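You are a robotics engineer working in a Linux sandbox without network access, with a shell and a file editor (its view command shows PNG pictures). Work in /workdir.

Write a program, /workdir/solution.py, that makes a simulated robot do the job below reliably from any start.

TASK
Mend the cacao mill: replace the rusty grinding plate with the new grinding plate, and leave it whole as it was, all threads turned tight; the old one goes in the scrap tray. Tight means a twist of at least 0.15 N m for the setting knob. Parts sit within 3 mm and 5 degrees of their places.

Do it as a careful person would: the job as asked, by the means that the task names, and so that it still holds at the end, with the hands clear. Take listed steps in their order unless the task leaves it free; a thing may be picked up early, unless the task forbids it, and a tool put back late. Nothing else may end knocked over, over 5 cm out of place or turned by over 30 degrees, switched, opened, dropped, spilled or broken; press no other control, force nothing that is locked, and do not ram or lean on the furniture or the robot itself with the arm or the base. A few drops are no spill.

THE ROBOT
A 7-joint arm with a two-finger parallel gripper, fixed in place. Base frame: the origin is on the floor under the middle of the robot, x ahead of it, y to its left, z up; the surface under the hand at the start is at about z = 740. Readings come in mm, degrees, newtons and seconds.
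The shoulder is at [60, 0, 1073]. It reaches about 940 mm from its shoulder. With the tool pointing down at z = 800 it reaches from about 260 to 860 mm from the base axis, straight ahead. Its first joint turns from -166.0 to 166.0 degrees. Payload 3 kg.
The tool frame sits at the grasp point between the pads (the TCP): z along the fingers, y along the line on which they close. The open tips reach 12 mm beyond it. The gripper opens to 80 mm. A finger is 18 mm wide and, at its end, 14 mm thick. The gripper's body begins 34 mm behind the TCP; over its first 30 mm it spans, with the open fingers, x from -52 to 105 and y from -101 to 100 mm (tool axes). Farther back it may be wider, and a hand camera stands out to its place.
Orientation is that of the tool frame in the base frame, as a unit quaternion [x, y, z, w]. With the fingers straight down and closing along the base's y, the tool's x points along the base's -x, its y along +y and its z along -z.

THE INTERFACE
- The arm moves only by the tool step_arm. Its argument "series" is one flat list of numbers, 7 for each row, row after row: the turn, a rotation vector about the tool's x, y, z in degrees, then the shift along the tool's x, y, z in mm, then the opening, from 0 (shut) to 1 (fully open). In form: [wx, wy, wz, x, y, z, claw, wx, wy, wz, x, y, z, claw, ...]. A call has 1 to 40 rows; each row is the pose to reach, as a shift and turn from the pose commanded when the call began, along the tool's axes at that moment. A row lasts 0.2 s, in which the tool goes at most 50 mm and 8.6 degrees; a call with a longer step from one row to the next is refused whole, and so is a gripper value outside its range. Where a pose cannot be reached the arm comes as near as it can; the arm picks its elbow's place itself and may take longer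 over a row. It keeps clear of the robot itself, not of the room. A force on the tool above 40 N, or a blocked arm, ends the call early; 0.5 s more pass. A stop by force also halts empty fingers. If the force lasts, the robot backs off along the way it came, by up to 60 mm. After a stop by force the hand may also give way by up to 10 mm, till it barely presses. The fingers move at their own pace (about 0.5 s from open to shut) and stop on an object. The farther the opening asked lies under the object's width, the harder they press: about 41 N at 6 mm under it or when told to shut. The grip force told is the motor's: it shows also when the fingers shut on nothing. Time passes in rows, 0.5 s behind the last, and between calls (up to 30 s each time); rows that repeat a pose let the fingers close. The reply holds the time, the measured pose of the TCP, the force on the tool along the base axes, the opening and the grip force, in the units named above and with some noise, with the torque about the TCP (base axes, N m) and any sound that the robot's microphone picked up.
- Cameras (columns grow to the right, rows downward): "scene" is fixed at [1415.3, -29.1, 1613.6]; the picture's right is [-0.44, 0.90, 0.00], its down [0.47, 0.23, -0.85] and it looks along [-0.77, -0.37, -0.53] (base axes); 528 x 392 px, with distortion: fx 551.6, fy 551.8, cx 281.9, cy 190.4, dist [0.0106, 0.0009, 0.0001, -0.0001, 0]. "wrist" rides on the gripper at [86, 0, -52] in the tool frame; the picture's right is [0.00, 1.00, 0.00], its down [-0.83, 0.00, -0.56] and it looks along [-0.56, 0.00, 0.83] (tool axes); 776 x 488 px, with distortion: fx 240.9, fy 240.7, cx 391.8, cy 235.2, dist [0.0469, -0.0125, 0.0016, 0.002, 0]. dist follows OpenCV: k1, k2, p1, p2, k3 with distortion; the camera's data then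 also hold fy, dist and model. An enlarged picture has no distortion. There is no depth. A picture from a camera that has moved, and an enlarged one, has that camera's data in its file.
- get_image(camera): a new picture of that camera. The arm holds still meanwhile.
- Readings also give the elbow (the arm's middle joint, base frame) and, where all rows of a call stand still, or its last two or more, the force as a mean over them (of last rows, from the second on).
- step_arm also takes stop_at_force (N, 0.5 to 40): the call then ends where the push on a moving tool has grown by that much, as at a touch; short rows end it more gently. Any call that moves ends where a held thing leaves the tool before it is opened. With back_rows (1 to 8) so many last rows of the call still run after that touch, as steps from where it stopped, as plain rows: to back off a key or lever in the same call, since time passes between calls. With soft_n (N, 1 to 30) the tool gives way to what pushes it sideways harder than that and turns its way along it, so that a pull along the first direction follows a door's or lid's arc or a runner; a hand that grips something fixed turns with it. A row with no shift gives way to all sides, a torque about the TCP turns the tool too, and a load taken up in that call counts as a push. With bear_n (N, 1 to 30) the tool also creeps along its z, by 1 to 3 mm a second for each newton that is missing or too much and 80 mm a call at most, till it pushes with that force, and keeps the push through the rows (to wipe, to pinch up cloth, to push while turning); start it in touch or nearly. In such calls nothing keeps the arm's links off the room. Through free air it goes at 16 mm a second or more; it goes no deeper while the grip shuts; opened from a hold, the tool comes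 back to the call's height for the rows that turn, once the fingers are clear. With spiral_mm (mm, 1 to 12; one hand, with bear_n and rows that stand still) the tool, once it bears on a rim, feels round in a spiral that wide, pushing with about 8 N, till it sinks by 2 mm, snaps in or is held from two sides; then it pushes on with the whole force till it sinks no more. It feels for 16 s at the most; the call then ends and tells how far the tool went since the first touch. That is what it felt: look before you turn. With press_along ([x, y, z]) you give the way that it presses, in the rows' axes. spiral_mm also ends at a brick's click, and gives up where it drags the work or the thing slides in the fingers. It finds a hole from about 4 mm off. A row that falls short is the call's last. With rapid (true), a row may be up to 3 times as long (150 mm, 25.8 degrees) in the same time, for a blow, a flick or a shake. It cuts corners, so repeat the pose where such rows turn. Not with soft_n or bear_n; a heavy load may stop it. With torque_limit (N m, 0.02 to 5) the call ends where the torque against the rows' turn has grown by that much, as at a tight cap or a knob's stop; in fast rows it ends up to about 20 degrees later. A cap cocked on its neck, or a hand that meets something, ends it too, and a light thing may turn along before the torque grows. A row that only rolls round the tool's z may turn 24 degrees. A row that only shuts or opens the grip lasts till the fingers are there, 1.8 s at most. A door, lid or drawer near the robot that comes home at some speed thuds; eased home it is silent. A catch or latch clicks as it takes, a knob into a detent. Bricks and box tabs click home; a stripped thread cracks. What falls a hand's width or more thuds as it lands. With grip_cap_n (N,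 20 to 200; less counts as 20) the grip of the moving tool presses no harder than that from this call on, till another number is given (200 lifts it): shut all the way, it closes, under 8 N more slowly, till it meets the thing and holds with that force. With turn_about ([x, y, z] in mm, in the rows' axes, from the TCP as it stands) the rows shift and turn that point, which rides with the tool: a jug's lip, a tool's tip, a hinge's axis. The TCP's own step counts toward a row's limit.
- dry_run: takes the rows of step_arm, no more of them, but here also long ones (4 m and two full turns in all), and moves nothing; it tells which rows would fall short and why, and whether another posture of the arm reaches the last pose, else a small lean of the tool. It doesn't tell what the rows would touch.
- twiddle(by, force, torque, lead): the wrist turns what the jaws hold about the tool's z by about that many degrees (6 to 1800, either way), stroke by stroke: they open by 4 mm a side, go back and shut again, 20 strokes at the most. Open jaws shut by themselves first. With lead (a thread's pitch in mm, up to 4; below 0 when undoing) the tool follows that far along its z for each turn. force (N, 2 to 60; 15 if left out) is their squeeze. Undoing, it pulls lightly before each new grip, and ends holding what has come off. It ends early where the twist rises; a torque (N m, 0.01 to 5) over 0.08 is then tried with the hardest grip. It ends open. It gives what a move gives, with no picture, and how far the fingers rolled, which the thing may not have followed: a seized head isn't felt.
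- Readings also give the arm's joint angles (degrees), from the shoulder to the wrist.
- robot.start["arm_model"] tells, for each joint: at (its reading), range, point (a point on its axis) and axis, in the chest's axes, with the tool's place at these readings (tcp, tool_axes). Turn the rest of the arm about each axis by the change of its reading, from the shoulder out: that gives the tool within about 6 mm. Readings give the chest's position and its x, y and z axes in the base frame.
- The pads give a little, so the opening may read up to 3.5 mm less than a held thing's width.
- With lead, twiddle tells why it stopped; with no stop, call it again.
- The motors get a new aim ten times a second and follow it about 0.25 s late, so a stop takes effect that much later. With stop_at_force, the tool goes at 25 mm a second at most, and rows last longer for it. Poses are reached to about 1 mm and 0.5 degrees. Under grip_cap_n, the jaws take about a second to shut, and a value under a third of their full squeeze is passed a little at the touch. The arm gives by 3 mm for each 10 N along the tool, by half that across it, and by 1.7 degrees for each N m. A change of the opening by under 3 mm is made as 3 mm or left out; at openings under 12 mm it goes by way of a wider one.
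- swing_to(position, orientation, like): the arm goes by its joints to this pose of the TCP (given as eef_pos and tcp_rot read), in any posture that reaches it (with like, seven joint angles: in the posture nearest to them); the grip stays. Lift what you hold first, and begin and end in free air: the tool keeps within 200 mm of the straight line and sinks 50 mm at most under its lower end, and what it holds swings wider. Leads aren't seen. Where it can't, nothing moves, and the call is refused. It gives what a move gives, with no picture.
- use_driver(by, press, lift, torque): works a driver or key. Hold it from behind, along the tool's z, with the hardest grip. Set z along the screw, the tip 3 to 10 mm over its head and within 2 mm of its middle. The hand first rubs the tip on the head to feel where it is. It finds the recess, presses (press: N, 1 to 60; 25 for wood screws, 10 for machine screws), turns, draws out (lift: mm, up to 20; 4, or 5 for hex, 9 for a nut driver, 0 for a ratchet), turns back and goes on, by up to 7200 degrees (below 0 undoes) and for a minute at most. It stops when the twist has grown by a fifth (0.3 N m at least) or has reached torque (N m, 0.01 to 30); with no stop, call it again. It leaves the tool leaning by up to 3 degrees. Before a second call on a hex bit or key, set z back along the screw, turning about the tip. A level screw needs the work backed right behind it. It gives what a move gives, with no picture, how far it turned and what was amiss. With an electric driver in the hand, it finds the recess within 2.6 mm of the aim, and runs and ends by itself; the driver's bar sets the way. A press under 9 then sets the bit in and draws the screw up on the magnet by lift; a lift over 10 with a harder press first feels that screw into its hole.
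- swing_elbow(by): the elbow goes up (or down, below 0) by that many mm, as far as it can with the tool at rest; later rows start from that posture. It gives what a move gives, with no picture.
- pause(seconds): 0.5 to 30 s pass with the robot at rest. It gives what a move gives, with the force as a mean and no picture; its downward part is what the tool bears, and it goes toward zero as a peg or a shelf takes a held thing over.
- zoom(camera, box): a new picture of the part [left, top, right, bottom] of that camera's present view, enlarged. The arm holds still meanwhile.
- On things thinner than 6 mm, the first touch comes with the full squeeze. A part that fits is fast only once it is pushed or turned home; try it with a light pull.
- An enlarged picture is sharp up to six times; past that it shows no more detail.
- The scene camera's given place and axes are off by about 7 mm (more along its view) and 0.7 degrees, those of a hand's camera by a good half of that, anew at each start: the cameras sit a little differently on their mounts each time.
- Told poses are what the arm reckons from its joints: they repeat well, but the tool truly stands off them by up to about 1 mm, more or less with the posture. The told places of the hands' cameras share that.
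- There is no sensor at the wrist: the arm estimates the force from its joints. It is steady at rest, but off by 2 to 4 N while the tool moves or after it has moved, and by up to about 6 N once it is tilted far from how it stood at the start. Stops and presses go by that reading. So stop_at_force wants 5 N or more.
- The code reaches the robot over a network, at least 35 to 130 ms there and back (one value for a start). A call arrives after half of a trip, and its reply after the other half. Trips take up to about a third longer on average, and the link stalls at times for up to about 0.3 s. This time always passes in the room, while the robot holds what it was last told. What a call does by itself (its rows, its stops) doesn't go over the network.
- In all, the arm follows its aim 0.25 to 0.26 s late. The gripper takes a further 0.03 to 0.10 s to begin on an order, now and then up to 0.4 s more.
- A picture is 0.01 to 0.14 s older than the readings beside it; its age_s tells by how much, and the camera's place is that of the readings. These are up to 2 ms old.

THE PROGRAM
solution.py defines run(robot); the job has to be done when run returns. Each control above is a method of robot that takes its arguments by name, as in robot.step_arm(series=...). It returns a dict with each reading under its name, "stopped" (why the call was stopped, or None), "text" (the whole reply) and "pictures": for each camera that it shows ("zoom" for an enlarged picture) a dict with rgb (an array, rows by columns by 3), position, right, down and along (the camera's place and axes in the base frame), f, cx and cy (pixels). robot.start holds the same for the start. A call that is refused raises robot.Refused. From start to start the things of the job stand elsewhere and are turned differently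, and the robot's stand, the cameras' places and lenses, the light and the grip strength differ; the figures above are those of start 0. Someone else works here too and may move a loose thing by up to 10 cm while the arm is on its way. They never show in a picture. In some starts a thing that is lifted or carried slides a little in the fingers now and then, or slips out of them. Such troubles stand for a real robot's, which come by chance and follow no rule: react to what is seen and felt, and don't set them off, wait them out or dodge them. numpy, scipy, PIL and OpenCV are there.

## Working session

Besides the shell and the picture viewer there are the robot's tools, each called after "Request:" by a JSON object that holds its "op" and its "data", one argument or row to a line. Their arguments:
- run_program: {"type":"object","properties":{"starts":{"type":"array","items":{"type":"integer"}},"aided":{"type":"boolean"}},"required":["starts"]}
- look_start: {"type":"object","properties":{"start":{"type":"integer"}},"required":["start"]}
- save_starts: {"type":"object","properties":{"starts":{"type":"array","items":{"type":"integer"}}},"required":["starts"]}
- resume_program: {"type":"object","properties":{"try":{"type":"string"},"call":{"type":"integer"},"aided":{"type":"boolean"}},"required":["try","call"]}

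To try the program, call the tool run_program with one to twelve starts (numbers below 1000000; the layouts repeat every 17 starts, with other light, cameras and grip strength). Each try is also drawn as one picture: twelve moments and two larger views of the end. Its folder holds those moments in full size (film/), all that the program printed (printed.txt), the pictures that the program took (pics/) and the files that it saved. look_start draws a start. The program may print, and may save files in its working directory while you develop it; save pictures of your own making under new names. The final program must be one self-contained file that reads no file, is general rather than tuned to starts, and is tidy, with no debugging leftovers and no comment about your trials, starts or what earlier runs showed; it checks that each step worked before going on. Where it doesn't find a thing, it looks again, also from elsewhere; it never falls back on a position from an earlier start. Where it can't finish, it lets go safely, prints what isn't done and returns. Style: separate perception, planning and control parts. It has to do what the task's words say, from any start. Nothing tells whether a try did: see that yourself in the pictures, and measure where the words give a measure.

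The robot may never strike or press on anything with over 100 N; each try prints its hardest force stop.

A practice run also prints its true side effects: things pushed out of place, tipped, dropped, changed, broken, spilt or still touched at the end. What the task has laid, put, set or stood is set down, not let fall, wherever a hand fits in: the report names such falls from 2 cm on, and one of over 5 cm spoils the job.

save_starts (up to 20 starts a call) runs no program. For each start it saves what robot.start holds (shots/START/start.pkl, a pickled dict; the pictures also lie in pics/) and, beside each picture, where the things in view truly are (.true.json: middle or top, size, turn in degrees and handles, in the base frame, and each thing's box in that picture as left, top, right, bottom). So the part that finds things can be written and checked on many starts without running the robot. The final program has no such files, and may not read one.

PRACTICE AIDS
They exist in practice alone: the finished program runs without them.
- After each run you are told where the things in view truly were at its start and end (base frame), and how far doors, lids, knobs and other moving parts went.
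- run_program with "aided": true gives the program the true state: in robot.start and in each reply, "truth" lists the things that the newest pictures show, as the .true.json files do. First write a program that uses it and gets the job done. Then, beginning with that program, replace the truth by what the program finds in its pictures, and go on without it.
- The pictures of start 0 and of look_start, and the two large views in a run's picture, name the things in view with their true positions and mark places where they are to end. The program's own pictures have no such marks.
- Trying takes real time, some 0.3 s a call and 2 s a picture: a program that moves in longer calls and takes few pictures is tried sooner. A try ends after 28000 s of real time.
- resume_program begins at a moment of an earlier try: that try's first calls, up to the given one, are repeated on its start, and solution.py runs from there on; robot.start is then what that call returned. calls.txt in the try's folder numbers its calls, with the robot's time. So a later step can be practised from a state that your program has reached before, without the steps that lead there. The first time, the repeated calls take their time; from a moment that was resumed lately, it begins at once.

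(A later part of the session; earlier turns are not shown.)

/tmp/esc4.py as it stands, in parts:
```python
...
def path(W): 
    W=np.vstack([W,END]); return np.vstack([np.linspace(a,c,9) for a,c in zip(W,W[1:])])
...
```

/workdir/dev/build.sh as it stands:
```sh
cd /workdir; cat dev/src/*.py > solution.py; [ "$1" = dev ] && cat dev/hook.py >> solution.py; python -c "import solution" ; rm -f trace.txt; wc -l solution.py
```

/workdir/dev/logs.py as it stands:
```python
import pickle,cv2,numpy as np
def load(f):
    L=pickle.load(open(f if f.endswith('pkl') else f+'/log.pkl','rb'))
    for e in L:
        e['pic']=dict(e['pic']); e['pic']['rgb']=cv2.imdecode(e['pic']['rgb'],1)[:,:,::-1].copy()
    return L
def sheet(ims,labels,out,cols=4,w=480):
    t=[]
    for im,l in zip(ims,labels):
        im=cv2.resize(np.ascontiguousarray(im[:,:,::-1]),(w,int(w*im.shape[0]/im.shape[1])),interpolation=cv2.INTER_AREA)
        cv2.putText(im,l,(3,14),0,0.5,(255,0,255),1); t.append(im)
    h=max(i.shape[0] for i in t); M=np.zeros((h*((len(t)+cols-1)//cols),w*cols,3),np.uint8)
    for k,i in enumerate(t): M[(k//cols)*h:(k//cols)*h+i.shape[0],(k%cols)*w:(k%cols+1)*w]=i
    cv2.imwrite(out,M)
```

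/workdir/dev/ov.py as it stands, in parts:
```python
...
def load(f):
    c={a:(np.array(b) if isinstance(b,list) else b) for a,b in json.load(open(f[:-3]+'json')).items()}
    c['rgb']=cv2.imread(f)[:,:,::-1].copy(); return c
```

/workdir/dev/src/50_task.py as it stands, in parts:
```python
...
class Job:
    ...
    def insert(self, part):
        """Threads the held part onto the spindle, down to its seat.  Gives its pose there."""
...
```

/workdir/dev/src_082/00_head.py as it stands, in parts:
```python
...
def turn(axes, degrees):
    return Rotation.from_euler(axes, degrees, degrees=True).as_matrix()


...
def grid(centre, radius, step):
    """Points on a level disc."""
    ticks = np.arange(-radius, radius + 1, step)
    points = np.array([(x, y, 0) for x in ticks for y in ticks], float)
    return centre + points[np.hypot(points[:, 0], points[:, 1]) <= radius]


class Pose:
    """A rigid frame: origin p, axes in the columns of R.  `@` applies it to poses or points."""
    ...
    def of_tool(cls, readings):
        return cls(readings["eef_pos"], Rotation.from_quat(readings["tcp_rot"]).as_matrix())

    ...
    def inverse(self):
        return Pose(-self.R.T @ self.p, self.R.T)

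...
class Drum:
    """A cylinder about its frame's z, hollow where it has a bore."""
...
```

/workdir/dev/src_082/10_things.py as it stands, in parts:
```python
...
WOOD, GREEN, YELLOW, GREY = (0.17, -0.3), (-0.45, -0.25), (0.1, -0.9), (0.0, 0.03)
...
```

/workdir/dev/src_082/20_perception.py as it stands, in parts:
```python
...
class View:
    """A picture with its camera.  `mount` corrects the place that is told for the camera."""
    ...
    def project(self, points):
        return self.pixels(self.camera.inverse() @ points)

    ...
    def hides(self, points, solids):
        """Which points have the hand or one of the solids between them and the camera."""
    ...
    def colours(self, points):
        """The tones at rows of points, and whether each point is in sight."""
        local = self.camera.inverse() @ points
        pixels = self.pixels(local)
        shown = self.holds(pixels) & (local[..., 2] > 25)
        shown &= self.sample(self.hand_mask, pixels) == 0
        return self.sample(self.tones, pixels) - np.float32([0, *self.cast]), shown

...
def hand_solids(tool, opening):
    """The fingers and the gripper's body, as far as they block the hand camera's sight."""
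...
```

View /tmp/m1.png

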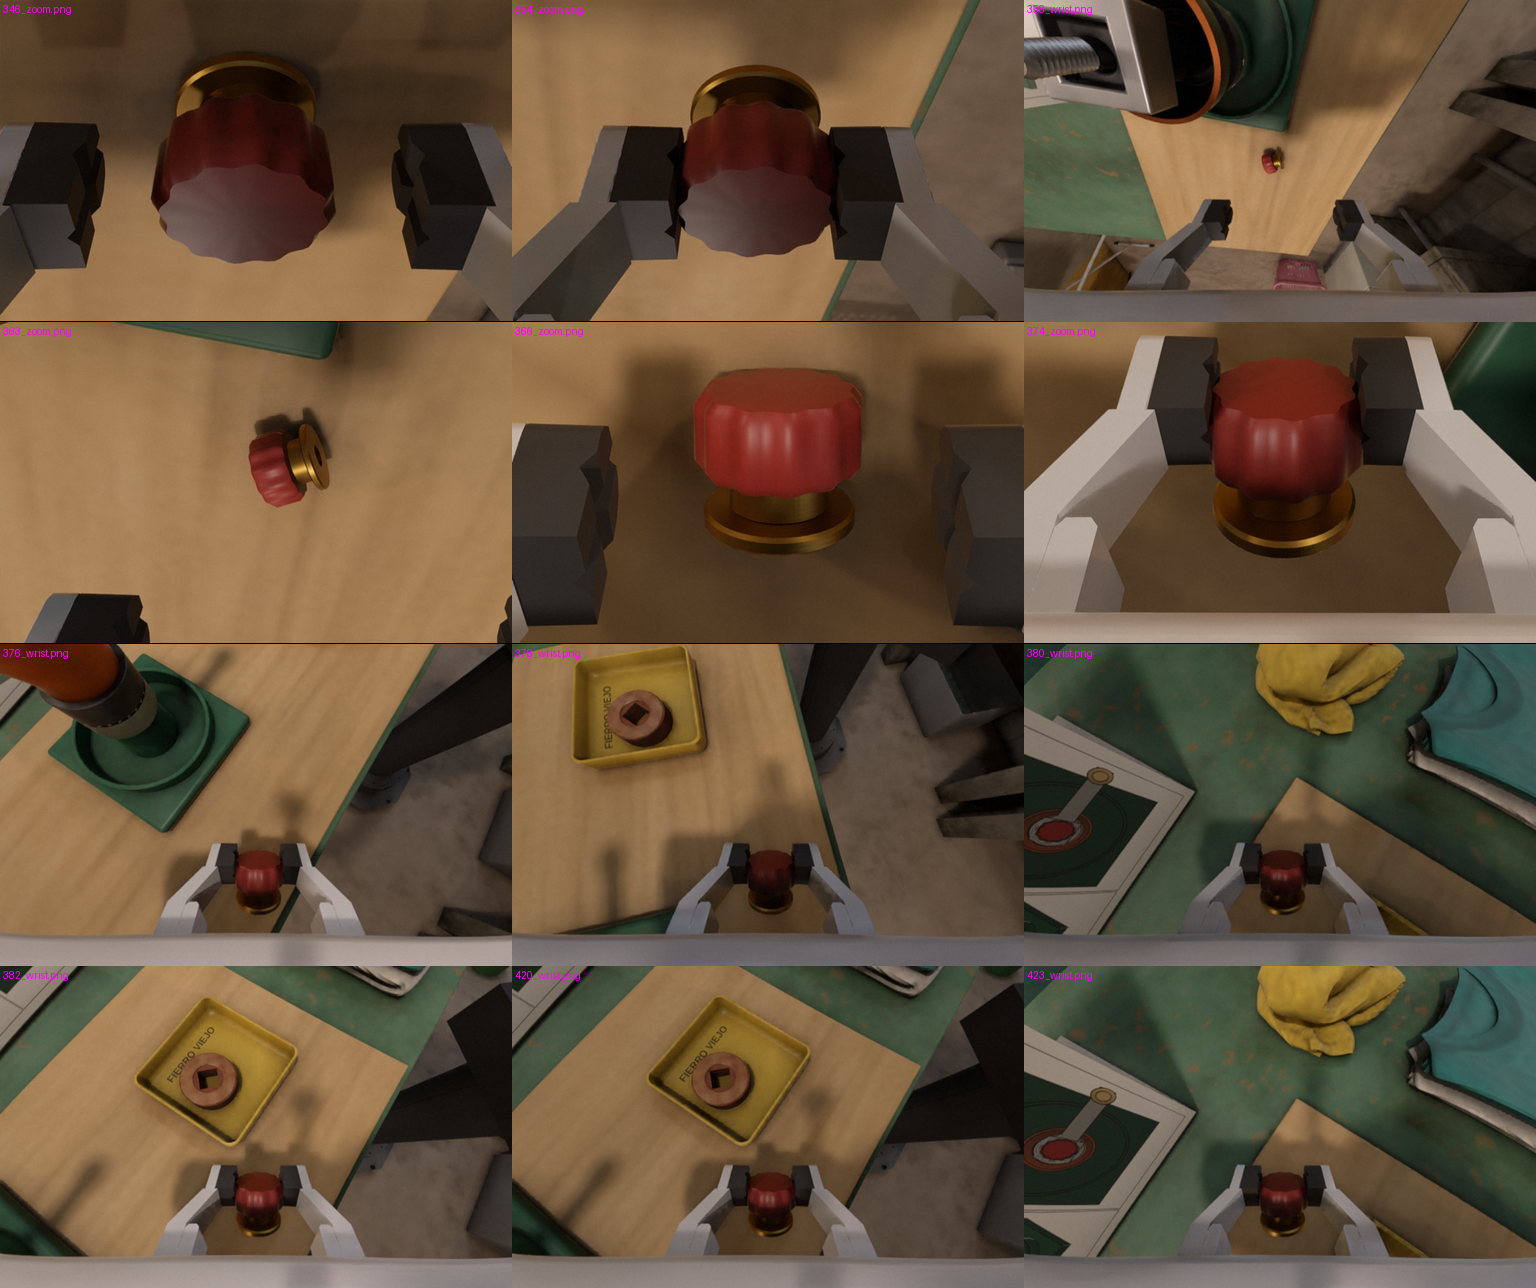

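View /tmp/m2.png

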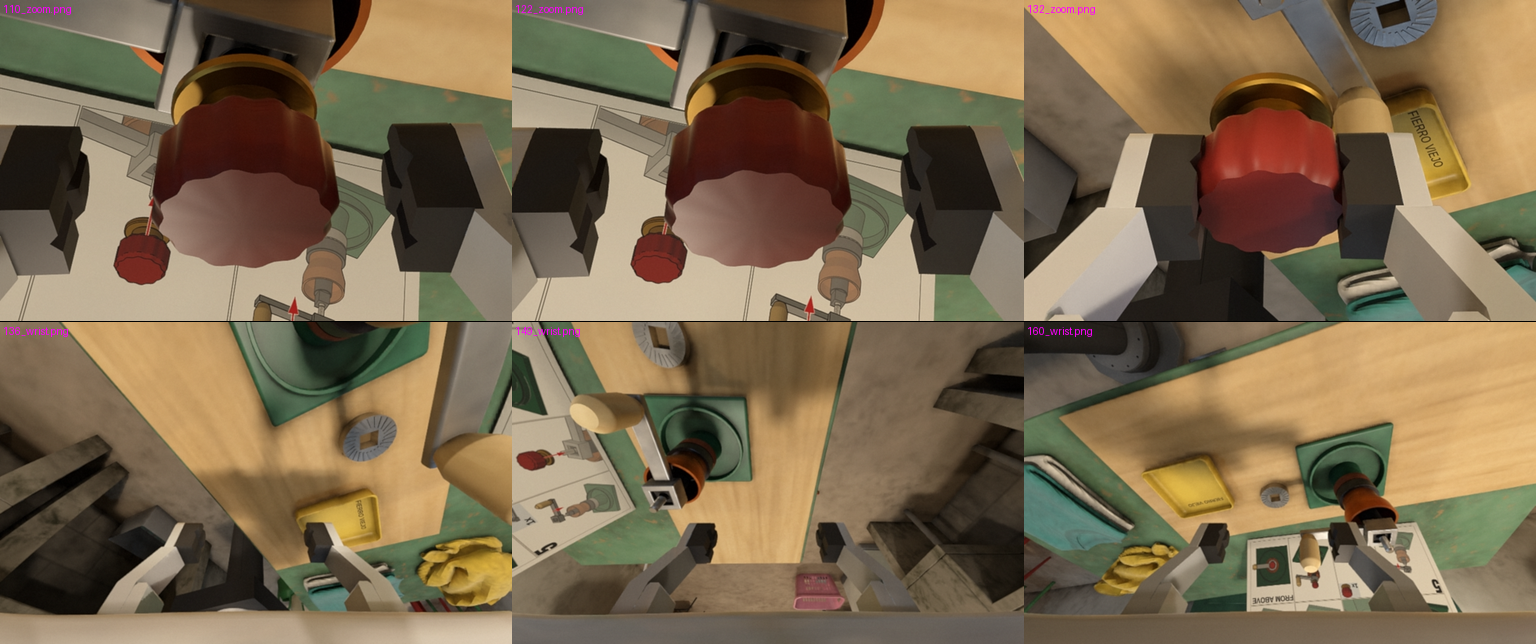

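```bash
cd /workdir; cat dev/hook.py; cat dev/replay.py; cat dev/parktest.py; cat dev/moves.py | head -60; sh dev/build.sh dev
```

```text
# ---- development hook: logs only ----
import pickle, time, traceback, sys
np.set_printoptions(suppress=True, precision=1, linewidth=200)
TN = {KNOB: 'setting knob', CRANK: 'mill crank', RUNNER: 'mill runner', OLD_PLATE: 'rusty grinding plate', NEW_PLATE: 'grinding plate', TRAY: 'scrap tray', STAND: 'cacao mill stand'}
TN[HOPPER] = 'copper hopper'
TC = {HOPPER: (0, 0, 36), KNOB: (0, 0, 12), CRANK: (39.5, 0, 23), RUNNER: (0, 0, 37.5), OLD_PLATE: (0, 0, 8), NEW_PLATE: (0, 0, 8), TRAY: (0, 0, 10), STAND: (0, 0, 78)}
_T = {}; _t = [0]; _LOG = []; _sup = [0]; _job = []; _F = open('trace.txt', 'w')
def _p(*a): print('%6.1f' % _t[0], *a, file=_F, flush=True)
def _err(th, P):
    t = _T.get(TN.get(th))
    if P is None: return 'NONE' + (' true %s yaw %s tilt %s' % (t['centre'], t['yaw'], t['tilt']) if t else '')
    if not t: return '%s yaw %.0f tilt %.0f' % (P.p, P.yaw, P.tilt)
    return 'err %s yaw %.1f tilt %.0f/%.0f' % (P @ TC[th] - t['centre'], wrap(P.yaw - t['yaw'], th.symmetry or 1e-9), P.tilt, t['tilt'])
def _wrap(cls, name, after=None, before=None):
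    f = getattr(cls, name)
    def g(s, *a, **k):
        if before: before(s, *a, **k)
        r = f(s, *a, **k)
        if after: after(s, r, *a, **k)
        return r
    setattr(cls, name, g)
def _read(s, rep):
    _t[0] = rep['t']
    for t in rep.get('truth', []): _T[t['name']] = t
    extra = [l for l in rep.get('text', '').split('\n') if any(w in l for w in ('sound', 'heard', 'leant', 'blocked', 'thud', 'crack'))]
    if (rep['stopped'] and 'as much as was asked' not in rep['stopped'] and 'it sank' not in rep['stopped'] and 'come off' not in rep['stopped'] and 'torque asked' not in rep['stopped']) or extra: _p('   !!', rep['stopped'], extra, rep['eef_pos'], rep['ft_force'], rep['joint angles'])
_wrap(Arm, 'read', before=_read)
def _view(s, r, picture, **k):
    pic = dict(picture); pic['rgb'] = cv2.imencode('.png', pic['rgb'][:, :, ::-1])[1]
    _LOG.append(dict(tag='t%.0f' % _t[0], pic=pic, truth=dict(_T), p=s.arm.pose.p, R=s.arm.pose.R, opening=s.arm.opening, mount=(s.mount.p, s.mount.R), cast=s.cast,
                     where={t.name: (P.p, P.R) for t, P in s.bench.where.items()}, held=s.arm.held and (s.arm.held.name, s.arm.hold.p, s.arm.hold.R), board=s.bench.board, level=s.bench.level))
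_wrap(Eyes, 'view', _view)
_wrap(Fit, '__init__', lambda s, r, *a, **k: _sup.append(s.support))
def _s(): m = max(_sup); _sup[:] = [0]; return 'sup %.2f #%d' % (m, len(_LOG) - 1)
_wrap(Eyes, 'measure', lambda s, r, th, *a, **k: _p('  measure', th.name, _err(th, r), _s()), lambda *a, **k: _s())
_wrap(Eyes, 'measure_fallen', lambda s, r, th, *a, **k: _p('  fallen', k, th.name, _err(th, r), _s()), lambda *a, **k: _s())
_wrap(Eyes, 'held_part', lambda s, r: _p('  held', s.arm.held.name, _err(s.arm.held, r and s.arm.pose @ r), r and ('slid', r @ (0, 0, 15) - s.arm.hold @ (0, 0, 15), round(r.angle_to(s.arm.hold), 1)), _s()), lambda *a, **k: _s())
_wrap(Eyes, 'is_bare', lambda s, r, *a: r or _p('  NOT BARE', _s()))
_wrap(Arm, 'twiddle', lambda s, r, **k: _p('  twiddle', k['by'], r, s.pose.p, s.force, s.joints.round()))
_wrap(Arm, 'spiral', lambda s, r, *a: _p('  spiral', s.pose.p, s.stopped))
_wrap(Arm, 'shut', lambda s, r: _p('  shut', s.opening, s.force))
_wrap(Arm, 'feel', lambda s, r, g, *a: _p('  feel', r, s.pose.p - g.p, s.force))
_wrap(Job, 'travel', lambda s, r, g: _p('  at', s.arm.pose.p, s.arm.pose.hand_angles.round(), 'q', s.arm.joints.round(), 'gap %d' % s.planner.arm_gaps(s.arm.joints[None])[0]))
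_wrap(Job, 'calibrate', lambda s, r: _p('calibrated', s.eyes.mount.p, Rotation.from_matrix(s.eyes.mount.R).as_rotvec(degrees=True), _err(STAND, s.bench.where[STAND]), s.bench.level, _sup[-1]))
_wrap(Job, 'note_mill', lambda s, r, v, m: _p('mill', m.p, round(m.yaw), 'crank', round(s.bench.crank_turn), 'leaflet', LEAFLET in s.bench.where and (s.bench.where[LEAFLET].p, round(s.bench.where[LEAFLET].yaw)), np.array(v.cast) * 100))
for _n in ('find', 'fetch', 'insert', 'park', 'back_off'): _wrap(Job, _n, before=lambda s, *a, _n=_n, **k: _p(_n.upper(), getattr(a[0], 'name', '') if a else ''))
_wrap(Trouble, '__init__', lambda s, r, *a: _p('TROUBLE', a))
INJECT = {}
_BY = {t.name: t for t in (*TN, LEAFLET)}
_follow = Arm.follow
def _dropping(s, poses, **o):
    """lets the held part fall on the way, as a test of the recovery"""
    drops = INJECT.get('drops', []); caller = sys._getframe(1).f_code.co_name; poses = list(poses)
    if drops and s.held and s.held.name == drops[0][0] and caller == 'travel':
        name, skip, radius = drops[0]; axis = _job[0].bench.where[STAND].p
        d = [apart((P @ s.hold).p, axis) for P in poses]
        hit = [k for k in range(len(d)) if (d[k] >= radius if d[0] < d[-1] else d[k] <= radius)]
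        if skip: drops[0] = (name, skip - 1, radius)
        elif hit:
            drops.pop(0); part, hold = s.held, s.hold; k = hit[0]
            if k: _follow(s, poses[:k])
            goal = poses[k]
            if k and abs(d[k] - d[k - 1]) > 1: goal = poses[k - 1].toward(poses[k], (radius - d[k - 1]) / (d[k] - d[k - 1]))
            _follow(s, [goal] * 2); s.held = None; s.aim_opening = part.opening; _follow(s, [goal] * 5)
            _p('DROPPED', name, (s.pose @ hold).p - axis); s.aim_opening = 0; _follow(s, [s.aim] * 3)
            raise Slipped(part, s.pose @ hold)
    return _follow(s, poses, **o)
Arm.follow = _dropping
_init = Job.__init__
def _restore(s, robot):
    now = robot.start; e = INJECT.get('entry')
    if e: robot.start = dict(INJECT['start']); robot.start['pictures'] = {'wrist': dict(INJECT['start']['pictures']['wrist'], rgb=np.zeros((488, 776, 3), np.uint8))}
    _init(s, robot); _job.append(s)
    if e:
        if 'eef_pos' not in now: now = robot.pause(seconds=0.5)
        s.arm.read(now); s.arm.aim = s.arm.pose; s.arm.aim_opening = 0 if e['held'] else s.arm.opening
        b = s.bench; b.where = {_BY[n]: Pose(*P) for n, P in e['where'].items()}; b.board, b.level, b.crank_turn = e['board'], e['level'], INJECT['crank_turn']
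        s.eyes.mount, s.eyes.cast = Pose(*e['mount']), e['cast']
        if e['held']: s.arm.held, s.arm.hold = _BY[e['held'][0]], Pose(*e['held'][1:])
        s.lost = _BY.get(INJECT.get('lost')); s.steps = [s.steps[k] for k in INJECT['steps']]
Job.__init__ = _restore
_run = run; _REC = []
def _pack(r): return {**r, 'pictures': {c: dict(p, rgb=cv2.imencode('.png', p['rgb'])[1]) for c, p in (r.get('pictures') or {}).items()}}
def run(robot):
    class R:
        Refused = robot.Refused; start = robot.start
        def __getattr__(s, n):
            def f(**k):
                r = getattr(robot, n)(**k); _REC.append((n, k, _pack(r)))
                for t in r.get('truth', []): _T[t['name']] = t
                return r
            return f
    try: _run(R())
    except Exception: traceback.print_exc(file=sys.stdout)
    _p('END', time.process_time()); pickle.dump(_LOG, open('log.pkl', 'wb')); pickle.dump((_pack(robot.start), _REC), open('rec.pkl', 'wb'))
def _collect(s):
    """drops the held part at a random spot beside the spindle and takes pictures of it"""
    import os
    r = np.random.default_rng(int.from_bytes(os.urandom(4), 'little')); arm = s.arm; part = arm.held
    rad = r.uniform(*INJECT['collect']); arm.line(arm.aim.shifted(rad * heading(r.uniform(0, 360))), 20); arm.jaws(part.opening); s.robot.pause(seconds=2)
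    arm.line(arm.aim.raised(60), 20); s.eyes.wide(); s.eyes.scene(); used = []
    for k in range(3):
        c = np.array(_T[TN[part]]['centre'], float); c[2] = min(c[2], 790)
        used += s.planner.viewpoints(np.r_[c[:2], 752], 260, 1, arm.pose, used); s.travel(used[-1]); s.eyes.wide()
        c = np.array(_T[TN[part]]['centre'], float); s.eyes.close(part, Pose(np.r_[c[:2], 752]), 25, True)
    print('radius', round(rad), [(n, (np.array(_T[n]['centre']) - s.bench.where[STAND].p).round(), _T[n]['tilt']) for n in [TN[part]] + [TN[HOPPER]] * (part is RUNNER)])
_mend = Job.mend
Job.mend = lambda s: _collect(s) if 'collect' in INJECT else _mend(s)
_wrap(Arm, 'raise_elbow', lambda s, r: _p('  ELBOW up', s.pose.p, s.joints.round(), s.stopped, 'gap %d' % _job[0].planner.arm_gaps(s.joints[None])[0]), lambda s: _p('  ELBOW from', s.pose.p, s.joints.round(), 'gap %d' % _job[0].planner.arm_gaps(s.joints[None])[0]))
"""replays recorded runs through the clean sources; reports the first command that differs"""
import sys,glob,pickle,os,io,contextlib,traceback,numpy as np,cv2,types
from multiprocessing import Pool
def unpack(r): return {**r,'pictures':{c:dict(p,rgb=cv2.imdecode(p['rgb'],1)) for c,p in r['pictures'].items()}}
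class Differs(BaseException): pass
def same(a,b):
    if isinstance(a,dict): return a.keys()==b.keys() and all(same(a[k],b[k]) for k in a)
    if isinstance(a,str): return a==b
    a,b=np.array(a,float),np.array(b,float); return a.shape==b.shape and np.abs(a-b).max()<2e-2
def one(d):
    S=types.ModuleType('S'); sys.modules['S']=S; exec(compile(''.join(open(f).read() for f in sorted(glob.glob('/workdir/dev/src/*.py'))),'sol','exec'),S.__dict__)
    start,rec=pickle.load(open(d+'/rec.pkl','rb')); i=[0]
    class R:
        class Refused(Exception): pass
        def __getattr__(s,n):
            def f(**k):
                if i[0]>=len(rec): raise Differs('extra call')
                m,kk,r=rec[i[0]]; i[0]+=1
                if m!=n or not same(k,kk): raise Differs(f'{m} vs {n} at t={r.get("t")} '+str({a:np.round(v,2)[-7:] if isinstance(v,list) else v for a,v in kk.items()})+str({a:np.round(v,2)[-7:] if isinstance(v,list) else v for a,v in k.items()})+' <- '+' '.join(x.name for x in traceback.extract_stack()[-9:-1]))
                r=unpack(r); r.pop('truth',0); return r
            return f
    r=R(); r.start=unpack(start); r.start.pop('truth',0); out=io.StringIO()
    try:
        with contextlib.redirect_stdout(out): S.run(r)
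        res='same' if i[0]==len(rec) else 'ENDED EARLY '+out.getvalue()[-300:]
    except Differs as e: res='DIFFERS '+str(e)
    except Exception: res=traceback.format_exc()
    return f'{d[-12:]} {i[0]}/{len(rec)} {res}'
if __name__=='__main__':
    ds=[d for p in sys.argv[1:] for d in sorted(glob.glob(f'/workdir/runs/{p}*')) if os.path.exists(d+'/rec.pkl')]
    with Pool(2) as P:
        for l in P.imap(one,ds): print(l,flush=True)
"""for each layout: where the parts are parked, and how often they could be taken if they lay up to 100 mm off"""
import sys,time; sys.path.insert(0,'/workdir/dev')
from tr import *
from multiprocessing import Pool
BY[LEAFLET.name]=LEAFLET
np.set_printoptions(suppress=True,precision=0,linewidth=200)
def fails(pl,part,place):
    b=pl.bench; bad=n=0; pl2=pl
    for r in (60,95):
        for a in range(0,360,30):
            at=place.shifted(r*heading(a)); feet=np.array([at@(x,y,5) for x,y,_ in part.footprint]); rad=np.array([f[2] for f in part.footprint])
            if clearance(feet[None],rad,b.obstacles())[0]<10 or (b.margins(feet).min(-1)-rad).min()<0: continue
            n+=1; b.where[part]=at
            try:
                if part is OLD_PLATE: pl.any_grip(NEW_PLATE if 0 else PL,at) if b.where.update({PL:b.where.pop(part)}) is None else 0
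                elif pl.grip(part,Pose.hand(at.p,0),b.seats(part)) is None: pl.any_grip(part,at)
            except NoWay: bad+=1
            b.where.pop(part,None); b.where.pop(PL,None)
    return '%d/%d'%(bad,n)
PL=replace(OLD_PLATE,name='x'); PLATES=(*PLATES,PL)
import pv; pv.PLATES=PLATES
def one(d):
    lay=int(d.split('start')[1])%17
    st,rec=pickle.load(open(d+'/rec.pkl','rb')); L=pickle.load(open(d+'/log.pkl','rb')); K=Kinematics(st); out='%2d'%lay; parked={}
    for part in (KNOB,CRANK,RUNNER,OLD_PLATE):
        e=[e for e in L if e['held'] and e['held'][0]==part.name][0]; b=ebench(e); b.where.update(parked); pl=Planner(K,b)
        b.crank_turn=wrap(e['truth']['mill crank']['yaw']-b.where[STAND].yaw) if part is KNOB else ct; ct=b.crank_turn
        now=Pose(e['p'],e['R']); hold=Pose(*e['held'][1:])
        try: p=pl.parking(part,now,hold)
        except Trouble as t: out+=' | '+str(t); continue
        parked[part]=p; out+=' | %s %s r%d '%(part.name[-6:],p.p[:2],apart(p.p,K.shoulder))
        for q in (OLD_PLATE,RUNNER,CRANK):
            if part is KNOB or 0: pass
        out+=fails(pl,part,p)
    return out
D={}
for d in sorted(glob.glob('/workdir/runs/054*')+glob.glob('/workdir/runs/061*')+glob.glob('/workdir/runs/062*')): D[int(d.split('start')[1])%17]=d
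want=[int(a) for a in sys.argv[1:]] or sorted(D)
for o in Pool(4).imap(one,[D[k] for k in want]): print(o,flush=True)
"""when the stand moved, and how the parts ended against it"""
import sys,glob,pickle,numpy as np
for d in sorted(sum((glob.glob(f'/workdir/runs/{a}*') for a in sys.argv[1:]),[])):
    L=pickle.load(open(d+'/log.pkl','rb')); last=None; out=[]
    for k,e in enumerate(L):
        t=e['truth'].get('cacao mill stand')
        if not t: continue
        v=np.r_[t['centre'][:2],t['yaw']]
        if last is not None and (v!=last).any(): out.append(f"#{k} {e['tag']} {((v-last+180)%360-180).astype(int).tolist()}")
        last=v
    print(d.split('/')[-1],'; '.join(out))
2371 solution.py
```

Request:
{"op": "run_program", "data": {
  "starts": [643,644]
}}

```text
start 643: the program ran to its end; ended at 866 s after 396 calls; force stops 0; side effects: none; picture: runs/085_start643/film.png
truly, at the start (base frame, mm): grinding plate middle [766.0, -83.0, 757.0], turned 50.0 degrees; mill runner middle [758.0, 98.0, 851.0], turned -135.0 degrees; copper hopper middle [758.0, 98.0, 850.0], turned -135.0 degrees; mill crank middle [730.0, 69.0, 898.0], turned -135.0 degrees; setting knob middle [758.0, 98.0, 905.0], turned -135.0 degrees; rusty grinding plate middle [758.0, 98.0, 806.0], turned -135.0 degrees; scrap top [532.0, -72.0, 756.0], turned -135.0 degrees
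truly, at the end (base frame, mm): grinding plate middle [758.0, 98.0, 806.0], turned 45.0 degrees; mill runner middle [757.0, 98.0, 851.0], turned -133.0 degrees; copper hopper middle [757.0, 98.0, 850.0], turned -133.0 degrees; mill crank middle [730.0, 70.0, 899.0], turned -136.0 degrees; setting knob middle [758.0, 98.0, 904.0], turned -103.0 degrees; rusty grinding plate middle [543.0, -59.0, 764.0], turned 180.0 degrees; scrap top [532.0, -72.0, 756.0], turned -135.0 degrees; cacao mill stand middle [758.0, 98.0, 830.0], turned -135.0 degrees; cacao mill work board middle [730.0, 126.0, 746.0], turned -135.0 degrees; leaflet middle [884.0, -184.0, 873.0], turned -131.0 degrees; scrap tray middle [532.0, -72.0, 762.0], turned -135.0 degrees
Done: find the mill, the tray and the new plate
Done: unscrew the setting knob
Done: take off the crank
Done: take off the runner and hopper
Done: put the rusty plate in the scrap tray
Setback: the new plate slipped out of the fingers
Done: fit the new plate
Done: fit the runner and hopper
Done: fit the crank
Done: screw the setting knob tight
Done: see that the rusty plate is still in the tray

start 644: the program ran to its end; ended at 838 s after 372 calls; force stops 0; side effects: none; picture: runs/085_start644/film.png
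truly, at the start (base frame, mm): grinding plate middle [570.0, -486.0, 760.0], turned 84.0 degrees; mill runner middle [705.0, -467.0, 851.0], turned 180.0 degrees; copper hopper middle [705.0, -467.0, 850.0], turned -180.0 degrees; mill crank middle [665.0, -467.0, 898.0], turned 180.0 degrees; setting knob middle [705.0, -467.0, 905.0], turned -180.0 degrees; rusty grinding plate middle [705.0, -467.0, 806.0], turned 180.0 degrees; scrap top [425.0, -427.0, 756.0], turned -180.0 degrees
truly, at the end (base frame, mm): grinding plate middle [705.0, -468.0, 806.0], turned 90.0 degrees; mill runner middle [705.0, -466.0, 851.0], turned -179.0 degrees; copper hopper middle [704.0, -467.0, 850.0], turned -180.0 degrees; mill crank middle [666.0, -466.0, 899.0], turned 179.0 degrees; setting knob middle [705.0, -467.0, 904.0], turned 150.0 degrees; rusty grinding plate middle [440.0, -428.0, 764.0], turned 80.0 degrees; scrap top [425.0, -427.0, 756.0], turned 180.0 degrees; cacao mill stand middle [705.0, -467.0, 830.0], turned 180.0 degrees; cacao mill work board middle [705.0, -427.0, 746.0], turned 180.0 degrees; leaflet middle [651.0, -744.0, 873.0], turned 175.0 degrees; scrap tray middle [425.0, -427.0, 762.0], turned 180.0 degrees
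Done: find the mill, the tray and the new plate
Done: unscrew the setting knob
Done: take off the crank
Done: take off the runner and hopper
Done: put the rusty plate in the scrap tray
Done: fit the new plate
Done: fit the runner and hopper
Done: fit the crank
Done: screw the setting knob tight
Done: see that the rusty plate is still in the tray
```

```bash
cd /workdir; sh dev/build.sh; md5sum solution.py; cat dev/tr.py | head -50; cat dev/pv.py | head -30; cat runs/084_start643/pics/376_wrist.json; echo; cat dev/src/00_head.py
```

```text
2260 solution.py
bb99069b8c4aa54f56961a5c3cc3057b  solution.py
"""truth helpers for perception tests"""
from pv import *
import pickle,json,glob
from logs import sheet
TN={KNOB:'setting knob',CRANK:'mill crank',RUNNER:'mill runner',OLD_PLATE:'rusty grinding plate',NEW_PLATE:'grinding plate',TRAY:'scrap tray',STAND:'cacao mill stand',LEAFLET:'leaflet'}
TC={HOPPER:(0,0,36),KNOB:(0,0,12),CRANK:(39.5,0,23),RUNNER:(0,0,37.5),OLD_PLATE:(0,0,8),NEW_PLATE:(0,0,8),TRAY:(0,0,10),STAND:(0,0,78)}
def true(T,th,myaw):
    if th is LEAFLET: t=T['leaflet']; return Pose.level(t['centre'][:2]+[740],t['yaw']+180)@Pose((0,96,0))
    if th is TRAY: t=T['scrap']; return Pose.level(t['top'][:2]+[752],t['yaw'])
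    t=T[TN[th]]; R=turn('z',t['yaw'])
    if th is CRANK: R=R@turn('y',t['tilt'])
    if th is NEW_PLATE and t['tilt']>3: R=Rotation.from_rotvec(-t['tilt']*heading(myaw),degrees=True).as_matrix()@R
    return Pose(np.array(t['centre'])-R@TC[th],R)
def shot(i):
    s=pickle.load(open(f'/workdir/shots/{i}/start.pkl','rb')); T={}
    for f in glob.glob(f'/workdir/shots/{i}/pics/*.true.json'):
        for t in json.load(open(f))['things']: T[t['name']]=t
    return s,T
def fingers(e):
    T=Pose(e['p'],e['R']); o=e['opening']/2; out=[]
    for s in (1,-1):
        F=T@Pose(R=np.diag([1,s,1]))
        out+=[Box((-10,o-1,-12),(11,o+16,13),F),Box((-12,o+5,-22),(12,o+28,0),F),Box((-12,o+14,-40),(14,o+45,-15),F)]
    return out+[Box((-30,-101,-100),(22,101,-33),T)]
CAL=pickle.load(open('/workdir/dev/cal2.pkl','rb'))[0]
BY={t.name:t for t in (*TN,HOPPER)}
def rlog(r): return load(glob.glob(f'/workdir/runs/{r}*')[0] if not r.startswith('/') else r)
def eview(e,load=True):
    T=Pose(e['p'],e['R']); near=hand_solids(T,e['opening'])
    if e['held'] and load: near+=BY[e['held'][0]].placed(T@Pose(*e['held'][1:]))
    return View(e['pic'],Pose(*e['mount']),near,e['cast'])
def ebench(e):
    b=Bench(); b.where={BY[n]:Pose(*P) for n,P in e['where'].items()}; b.board=e['board']; b.level=e['level']; return b
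"""dev access to the perception sources"""
import sys,glob; sys.path.insert(0,'/workdir/dev')
for f in sorted(glob.glob('/workdir/dev/src/[0-3]*.py')): exec(compile(open(f).read(),f,'exec'))
from logs import load,sheet
np.set_printoptions(suppress=True,linewidth=170,precision=2)
def draw(view,thing,local,others=(),im=None,col=(0,255,255)):
    t=Trace(view,thing,local,others,2.5); im=view.rgb.copy() if im is None else im
    if len(t.base):
        a=(t.strengths*np.exp(-.5*t.peaks**2/(.45**2+.5/t.scale[:,None]**2))).max(1)
        for u,w in zip(t.base,a): cv2.circle(im,tuple((u*8).round().astype(int)),8,col if w>.3 else (255,0,255),-1,cv2.LINE_AA,3)
    return im
RUNS=['008_start0','010_start4','010_start5','010_start7','011_start1','011_start22','011_start23','011_start24','011_start32']
{"position": [668.9, 215.2, 915.0], "right": [-0.9785, 0.2062, -0.0018], "down": [0.2029, 0.9614, -0.1862], "along": [-0.0367, -0.1826, -0.9825], "f": 240.9, "cx": 391.8, "cy": 235.2, "fy": 240.7, "dist": [0.0469, -0.0125, 0.0016, 0.002, 0], "model": "radial", "age_s": 0.016}
"""Mend the cacao mill: swap the rusty grinding plate for the new one.

The mill is a stack on a fixed spindle: plate, runner (which carries the hopper), crank and
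setting knob.  The upper parts are taken off and parked on the work board, the plates are
exchanged with the hand leaning so that the spindle passes between the gripper and its camera,
and the stack is rebuilt.  Each part is looked at before it is gripped, in the fingers, and after
it is let go.  After a setback the step is taken up again from what is then seen.

The file holds, in this order: geometry, the shapes of the things, perception, planning, control
and the job.  Lengths are in mm, angles in degrees, forces in N and twists in N m.
"""
import contextlib
import functools
import itertools
import math
from dataclasses import dataclass, replace

import cv2
import numpy as np
from scipy.spatial import ConvexHull
from scipy.spatial.transform import Rotation


class Trouble(Exception):
    """A step could not be done."""


class NoWay(Trouble):
    """No motion that is in reach and clear was found."""


class Slipped(Trouble):
    """The held part has left the fingers."""

    def __init__(self, part, pose):
        super().__init__(f"the {part.name} slipped out of the fingers")
        self.part, self.pose = part, pose


# =================================================================================================
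# Geometry
# =================================================================================================

UP = np.array([0.0, 0.0, 1.0])


def turn(axes, degrees):
    return Rotation.from_euler(axes, degrees, degrees=True).as_matrix()


def wrap(angle, period=360.0):
    """The angle nearest to zero that differs from this one by whole periods."""
    return (angle + period / 2) % period - period / 2


def heading(yaw):
    return np.array([math.cos(math.radians(yaw)), math.sin(math.radians(yaw)), 0.0])


def azimuth(vector):
    return math.degrees(math.atan2(vector[1], vector[0]))


def tipped(toward, degrees):
    """The turn that tips an upright thing toward a heading."""
    return Rotation.from_rotvec(degrees * heading(toward + 90), degrees=True).as_matrix()


def unit(vectors):
    return vectors / np.maximum(np.linalg.norm(vectors, axis=-1, keepdims=True), 1e-9)


def apart(a, b):
    """Level distance between two points."""
    return float(np.hypot(a[0] - b[0], a[1] - b[1]))


def grid(centre, radius, step):
    """Points on a level disc."""
    ticks = np.arange(-radius, radius + 1, step)
    points = np.array([(x, y, 0) for x in ticks for y in ticks], float)
    return centre + points[np.hypot(points[:, 0], points[:, 1]) <= radius]


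class Pose:
    """A rigid frame: origin p, axes in the columns of R.  `@` applies it to poses or points."""

    def __init__(self, p=(0, 0, 0), R=None):
        self.p = np.array(p, float)
        self.R = np.eye(3) if R is None else np.array(R, float)

    @classmethod
    def level(cls, p, yaw):
        return cls(p, turn("z", yaw))

    @classmethod
    def hand(cls, p, yaw, lean=0.0, roll=0.0):
        """A tool pose, fingers down.  The camera faces `yaw`; a negative lean raises it."""
        return cls(p, turn("ZYX", [yaw, -lean, roll]) @ turn("y", 180))

    @classmethod
    def of_tool(cls, readings):
        return cls(readings["eef_pos"], Rotation.from_quat(readings["tcp_rot"]).as_matrix())

    def __matmul__(self, other):
        if isinstance(other, Pose):
            return Pose(self.p + self.R @ other.p, self.R @ other.R)
        return np.asarray(other, float) @ self.R.T + self.p

    def inverse(self):
        return Pose(-self.R.T @ self.p, self.R.T)

    def shifted(self, by):
        return Pose(self.p + by, self.R)

    def raised(self, by):
        return Pose(self.p + by * UP, self.R)

    def nudged(self, change):
        """Shifted by (x, y, z) and turned by a rotation vector, both in its own axes."""
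        return self @ Pose(change[:3], Rotation.from_rotvec(change[3:], degrees=True).as_matrix())

    def spun(self, by):
        """Turned about its own z."""
        return self.nudged((0, 0, 0, 0, 0, by))

    def toward(self, other, share):
        """The pose that lies a share of the way to another."""
        twist = Rotation.from_matrix(self.R.T @ other.R).as_rotvec()
        return Pose(self.p + share * (other.p - self.p),
                    self.R @ Rotation.from_rotvec(share * twist).as_matrix())

    def distance_to(self, other):
        return float(np.linalg.norm(other.p - self.p))

    def angle_to(self, other):
        return math.degrees(Rotation.from_matrix(self.R.T @ other.R).magnitude())

    def is_near(self, other, distance, angle):
        """Whether another pose is within a level distance and an angle of this one."""
        return apart(self.p, other.p) < distance and self.angle_to(other) < angle

    @property
    def yaw(self):
        return azimuth(self.R[:, 0])

    @property
    def tilt(self):
        return math.degrees(math.acos(np.clip(self.R[2, 2], -1, 1)))

    @property
    def hand_angles(self):
        """Yaw, lean and roll of a tool pose."""
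        x, y, z = self.R.T
        return np.degrees([math.atan2(-x[1], -x[0]), math.atan2(-x[2], math.hypot(x[0], x[1])),
                           math.atan2(y[2], -z[2])])


class Box:
    """A box, grown by `rounding` on every side."""

    def __init__(self, low, high, pose=Pose(), rounding=0.0):
        self.low, self.high = np.array(low, float), np.array(high, float)
        self.pose, self.rounding = pose, rounding

    def placed(self, pose):
        return Box(self.low, self.high, pose @ self.pose, self.rounding)

    def corners(self):
        return self.pose @ list(itertools.product(*zip(self.low, self.high)))

    def distance(self, points):
        local = (points - self.pose.p) @ self.pose.R
        out = np.maximum(self.low - local, local - self.high)
        outside = np.linalg.norm(np.maximum(out, 0), axis=-1)
        return outside + np.minimum(out.max(axis=-1), 0) - self.rounding


class Drum:
    """A cylinder about its frame's z, hollow where it has a bore."""

    def __init__(self, radius, bottom, top, bore=0.0, pose=Pose()):
        self.radius, self.bottom, self.top, self.bore, self.pose = radius, bottom, top, bore, pose

    def placed(self, pose):
        return Drum(self.radius, self.bottom, self.top, self.bore, pose @ self.pose)

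    def corners(self):
        return self.pose @ dots(ring(self.radius, self.bottom), ring(self.radius, self.top))

    def distance(self, points):
        local = (points - self.pose.p) @ self.pose.R
        r, z = np.hypot(local[..., 0], local[..., 1]), local[..., 2]
        side = np.maximum(r - self.radius, self.bore - r) if self.bore else r - self.radius
        end = np.maximum(z - self.top, self.bottom - z)
        outside = np.hypot(np.maximum(side, 0), np.maximum(end, 0))
        return outside + np.minimum(np.maximum(side, end), 0)


# An edge is an array with a row of (point, tangent, radius) for every `step` mm.  With a radius
# it stands for a round bar, whose outline depends on where it is seen from.

def line(a, b, radius=0.0, step=1.5):
    a, b = np.array(a, float), np.array(b, float)
    count = max(2, round(np.linalg.norm(b - a) / step))
    shares = (np.arange(count)[:, None] + 0.5) / count
    return np.hstack([a + shares * (b - a), np.tile([*unit(b - a), radius], (count, 1))])


def loop(corners, radius=0.0, step=1.5):
    return np.vstack([line(corners[k - 1], corners[k], radius, step) for k in range(len(corners))])


def square(half, z, radius=0.0, step=1.5):
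    corners = [(half, half, z), (-half, half, z), (-half, -half, z), (half, -half, z)]
    return loop(corners, radius, step)


def ring(radius, z, step=2.0):
    angles = np.linspace(0, 2 * math.pi, round(2 * math.pi * radius / step), endpoint=False)
    cos, sin, zero = np.cos(angles), np.sin(angles), 0 * angles
    return np.column_stack([radius * cos, radius * sin, zero + z, -sin, cos, zero, zero])


def sides(radius, bottom, top, x=0.0, step=1.5):
    """The flanks of an upright cylinder."""
    return line((x, 0, bottom), (x, 0, top), radius, step)


def uprights(half, bottom, top, radius):
    """The four upright edges of a square post."""
    return np.vstack([line((x, y, bottom), (x, y, top), radius)
                      for x in (-half, half) for y in (-half, half)])


def dots(*edges, count=24):
    """A few points, spread evenly along the edges."""
    points = np.vstack(edges)[:, :3]
    return points[np.linspace(0, len(points), count, endpoint=False).astype(int)]
```

```bash
cd /workdir; cat > /tmp/bare.py <<'E'
import sys; sys.path.insert(0,'/workdir/dev')
from tr import *
from PIL import Image
st,rec=pickle.load(open('runs/085_start643/rec.pkl','rb')); L=load('runs/085_start643')
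e=L[-1]; mount=Pose(*e['mount']); cast=e['cast']; print(cast, mount.p)
lens=View(dict(st['pictures']['wrist'],rgb=np.zeros((488,776,3),np.uint8))); told=Pose.of_tool(st).inverse()@lens.camera
ims=[]
for n in (376,378,380,382,385,388):
    j=json.load(open(f'runs/084_start643/pics/{n}_wrist.json')); j['rgb']=np.array(Image.open(f'runs/084_start643/pics/{n}_wrist.png').convert('RGB'))
    tool=View(j).camera@told.inverse()
    near=hand_solids(tool,28)+[Drum(15,-12,12,pose=Pose(tool@(0,0,0),tool.R@turn('y',60)))]
    v=View(j,mount,near,cast)
    pts=grid(np.r_[tool.p[:2],752],45,4)
    tones,shown=v.colours(pts[None]); off=np.linalg.norm(tones[0,:,1:]-WOOD,axis=-1); shown=shown[0]&~v.hides(pts,[])
    print(n,tool.p,tool.hand_angles,'shown',shown.sum(),'bad',(shown&(off>.15)).sum(),'median tone',np.median(tones[0][shown],0),'bad tone',np.median(tones[0][shown&(off>.15)],0))
    im=j['rgb'].copy()
    for p,s,o in zip(v.project(pts),shown,off):
        if s: cv2.circle(im,tuple(p.round().astype(int)),1,(0,255,0) if o<.15 else (255,0,255),-1)
    ims.append(cv2.resize(im[250:488,260:530],None,fx=1.9,fy=1.9))
Image.fromarray(np.vstack([np.hstack(ims[:3]),np.hstack(ims[3:])])).save('/tmp/m3.png')
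E
python /tmp/bare.py
```

```text
[ 0.06 -0.03] [-0.39  2.88 -2.42]
376 [674.71 239.03 817.12] [ 77.81 -44.94  -0.39] shown 122 bad 0 median tone [ 4.82  0.18 -0.32] bad tone [nan nan nan]
378 [582.97 127.05 816.84] [ 33.33 -44.87  -0.05] shown 121 bad 0 median tone [ 4.46  0.18 -0.32] bad tone [nan nan nan]
380 [ 595.29 -200.85  816.19] [ 78.13 -44.99   0.03] shown 123 bad 28 median tone [ 4.45  0.16 -0.3 ] bad tone [ 4.03 -0.18 -0.18]
382 [514.83  39.65 817.21] [ 78.12 -44.95  -0.33] shown 121 bad 13 median tone [ 4.7   0.18 -0.32] bad tone [ 4.61  0.17 -0.65]
385 [ 595.64 -200.01  817.2 ] [ 78.11 -44.98  -0.36] shown 121 bad 26 median tone [ 4.55  0.16 -0.3 ] bad tone [ 4.13 -0.17 -0.19]
388 [581.87 127.56 817.07] [ 33.33 -44.82  -0.1 ] shown 122 bad 0 median tone [ 4.54  0.18 -0.32] bad tone [nan nan nan]
numpy/_core/fromnumeric.py:3860: RuntimeWarning: Mean of empty slice.
  return _methods._mean(a, axis=axis, dtype=dtype,
numpy/_core/_methods.py:136: RuntimeWarning: invalid value encountered in divide
  ret = um.true_divide(
```

View /tmp/m3.png

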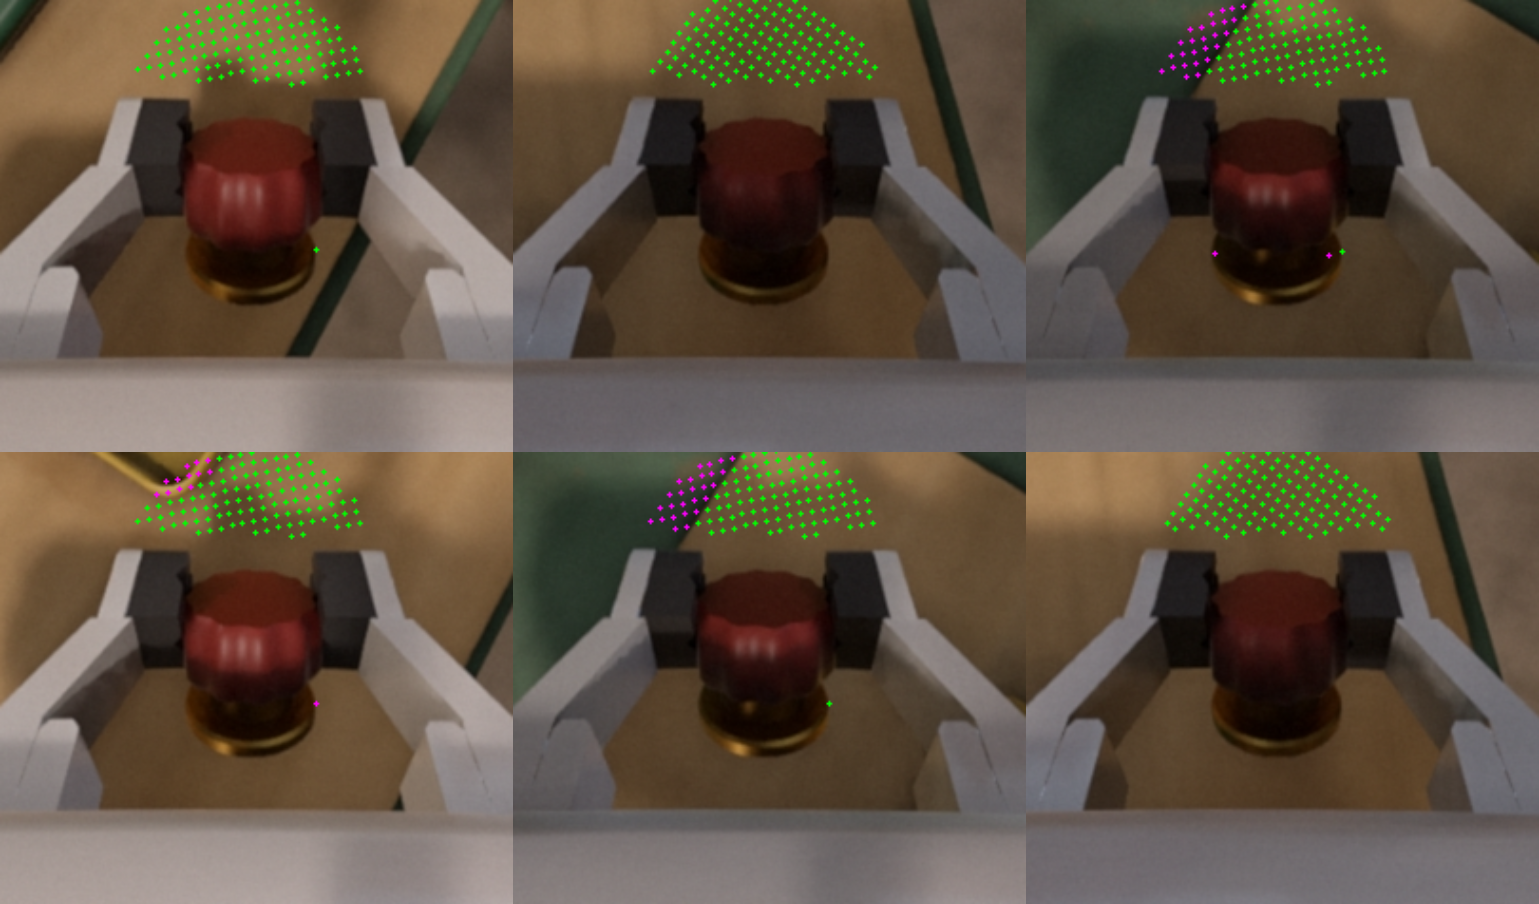

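```bash
cd /workdir; grep -l "knob slipped" runs/*/printed.txt | wc -l; for f in $(grep -l "knob slipped" runs/*/printed.txt); do d=$(dirname $f); echo "$d $(grep -c 'knob slipped' $f) dropped=$(grep -c DROPPED $d/trace.txt 2>/dev/null) $(tail -1 $f | cut -c1-60)"; done; echo; ls runs | wc -l; grep -h "^radius" runs/*/printed.txt | grep knob | head -60
```

```text
15
runs/018_start110 1 dropped=0 Not done: fit the runner and hopper; fit the crank; screw th
runs/021_start113 1 dropped=0 Done: see that the rusty plate is still in the tray
runs/048_start115 1 dropped=1 Not done: unscrew the setting knob; screw the setting knob t
runs/049_start115 1 dropped=1 Done: screw the setting knob tight
runs/050_start115 1 dropped=1 Not done: screw the setting knob tight
runs/051_start115 1 dropped=1 Done: screw the setting knob tight
runs/057_start115 1 dropped=1 Done: screw the setting knob tight
runs/063_start515 1 dropped=0 Done: see that the rusty plate is still in the tray
runs/063_start518 1 dropped=0 Done: see that the rusty plate is still in the tray
runs/063_start520 1 dropped=0 Done: see that the rusty plate is still in the tray
runs/064_start608 1 dropped= Done: see that the rusty plate is still in the tray
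runs/065_start613 1 dropped= Done: see that the rusty plate is still in the tray
runs/082_start624 2 dropped= Done: see that the rusty plate is still in the tray
runs/084_start643 1 dropped= Done: see that the rusty plate is still in the tray
runs/084_start644 1 dropped= Not done: unscrew the setting knob; take off the crank; take

249
radius 26 [('setting knob', array([ 73., 158.,  12.]), 180)]
radius 61 [('setting knob', array([40., 47., 38.]), 0)]
radius 62 [('setting knob', array([ -9., 134.,  13.]), 90)]
radius 34 [('setting knob', array([-101.,  -20.,   13.]), 90)]
```

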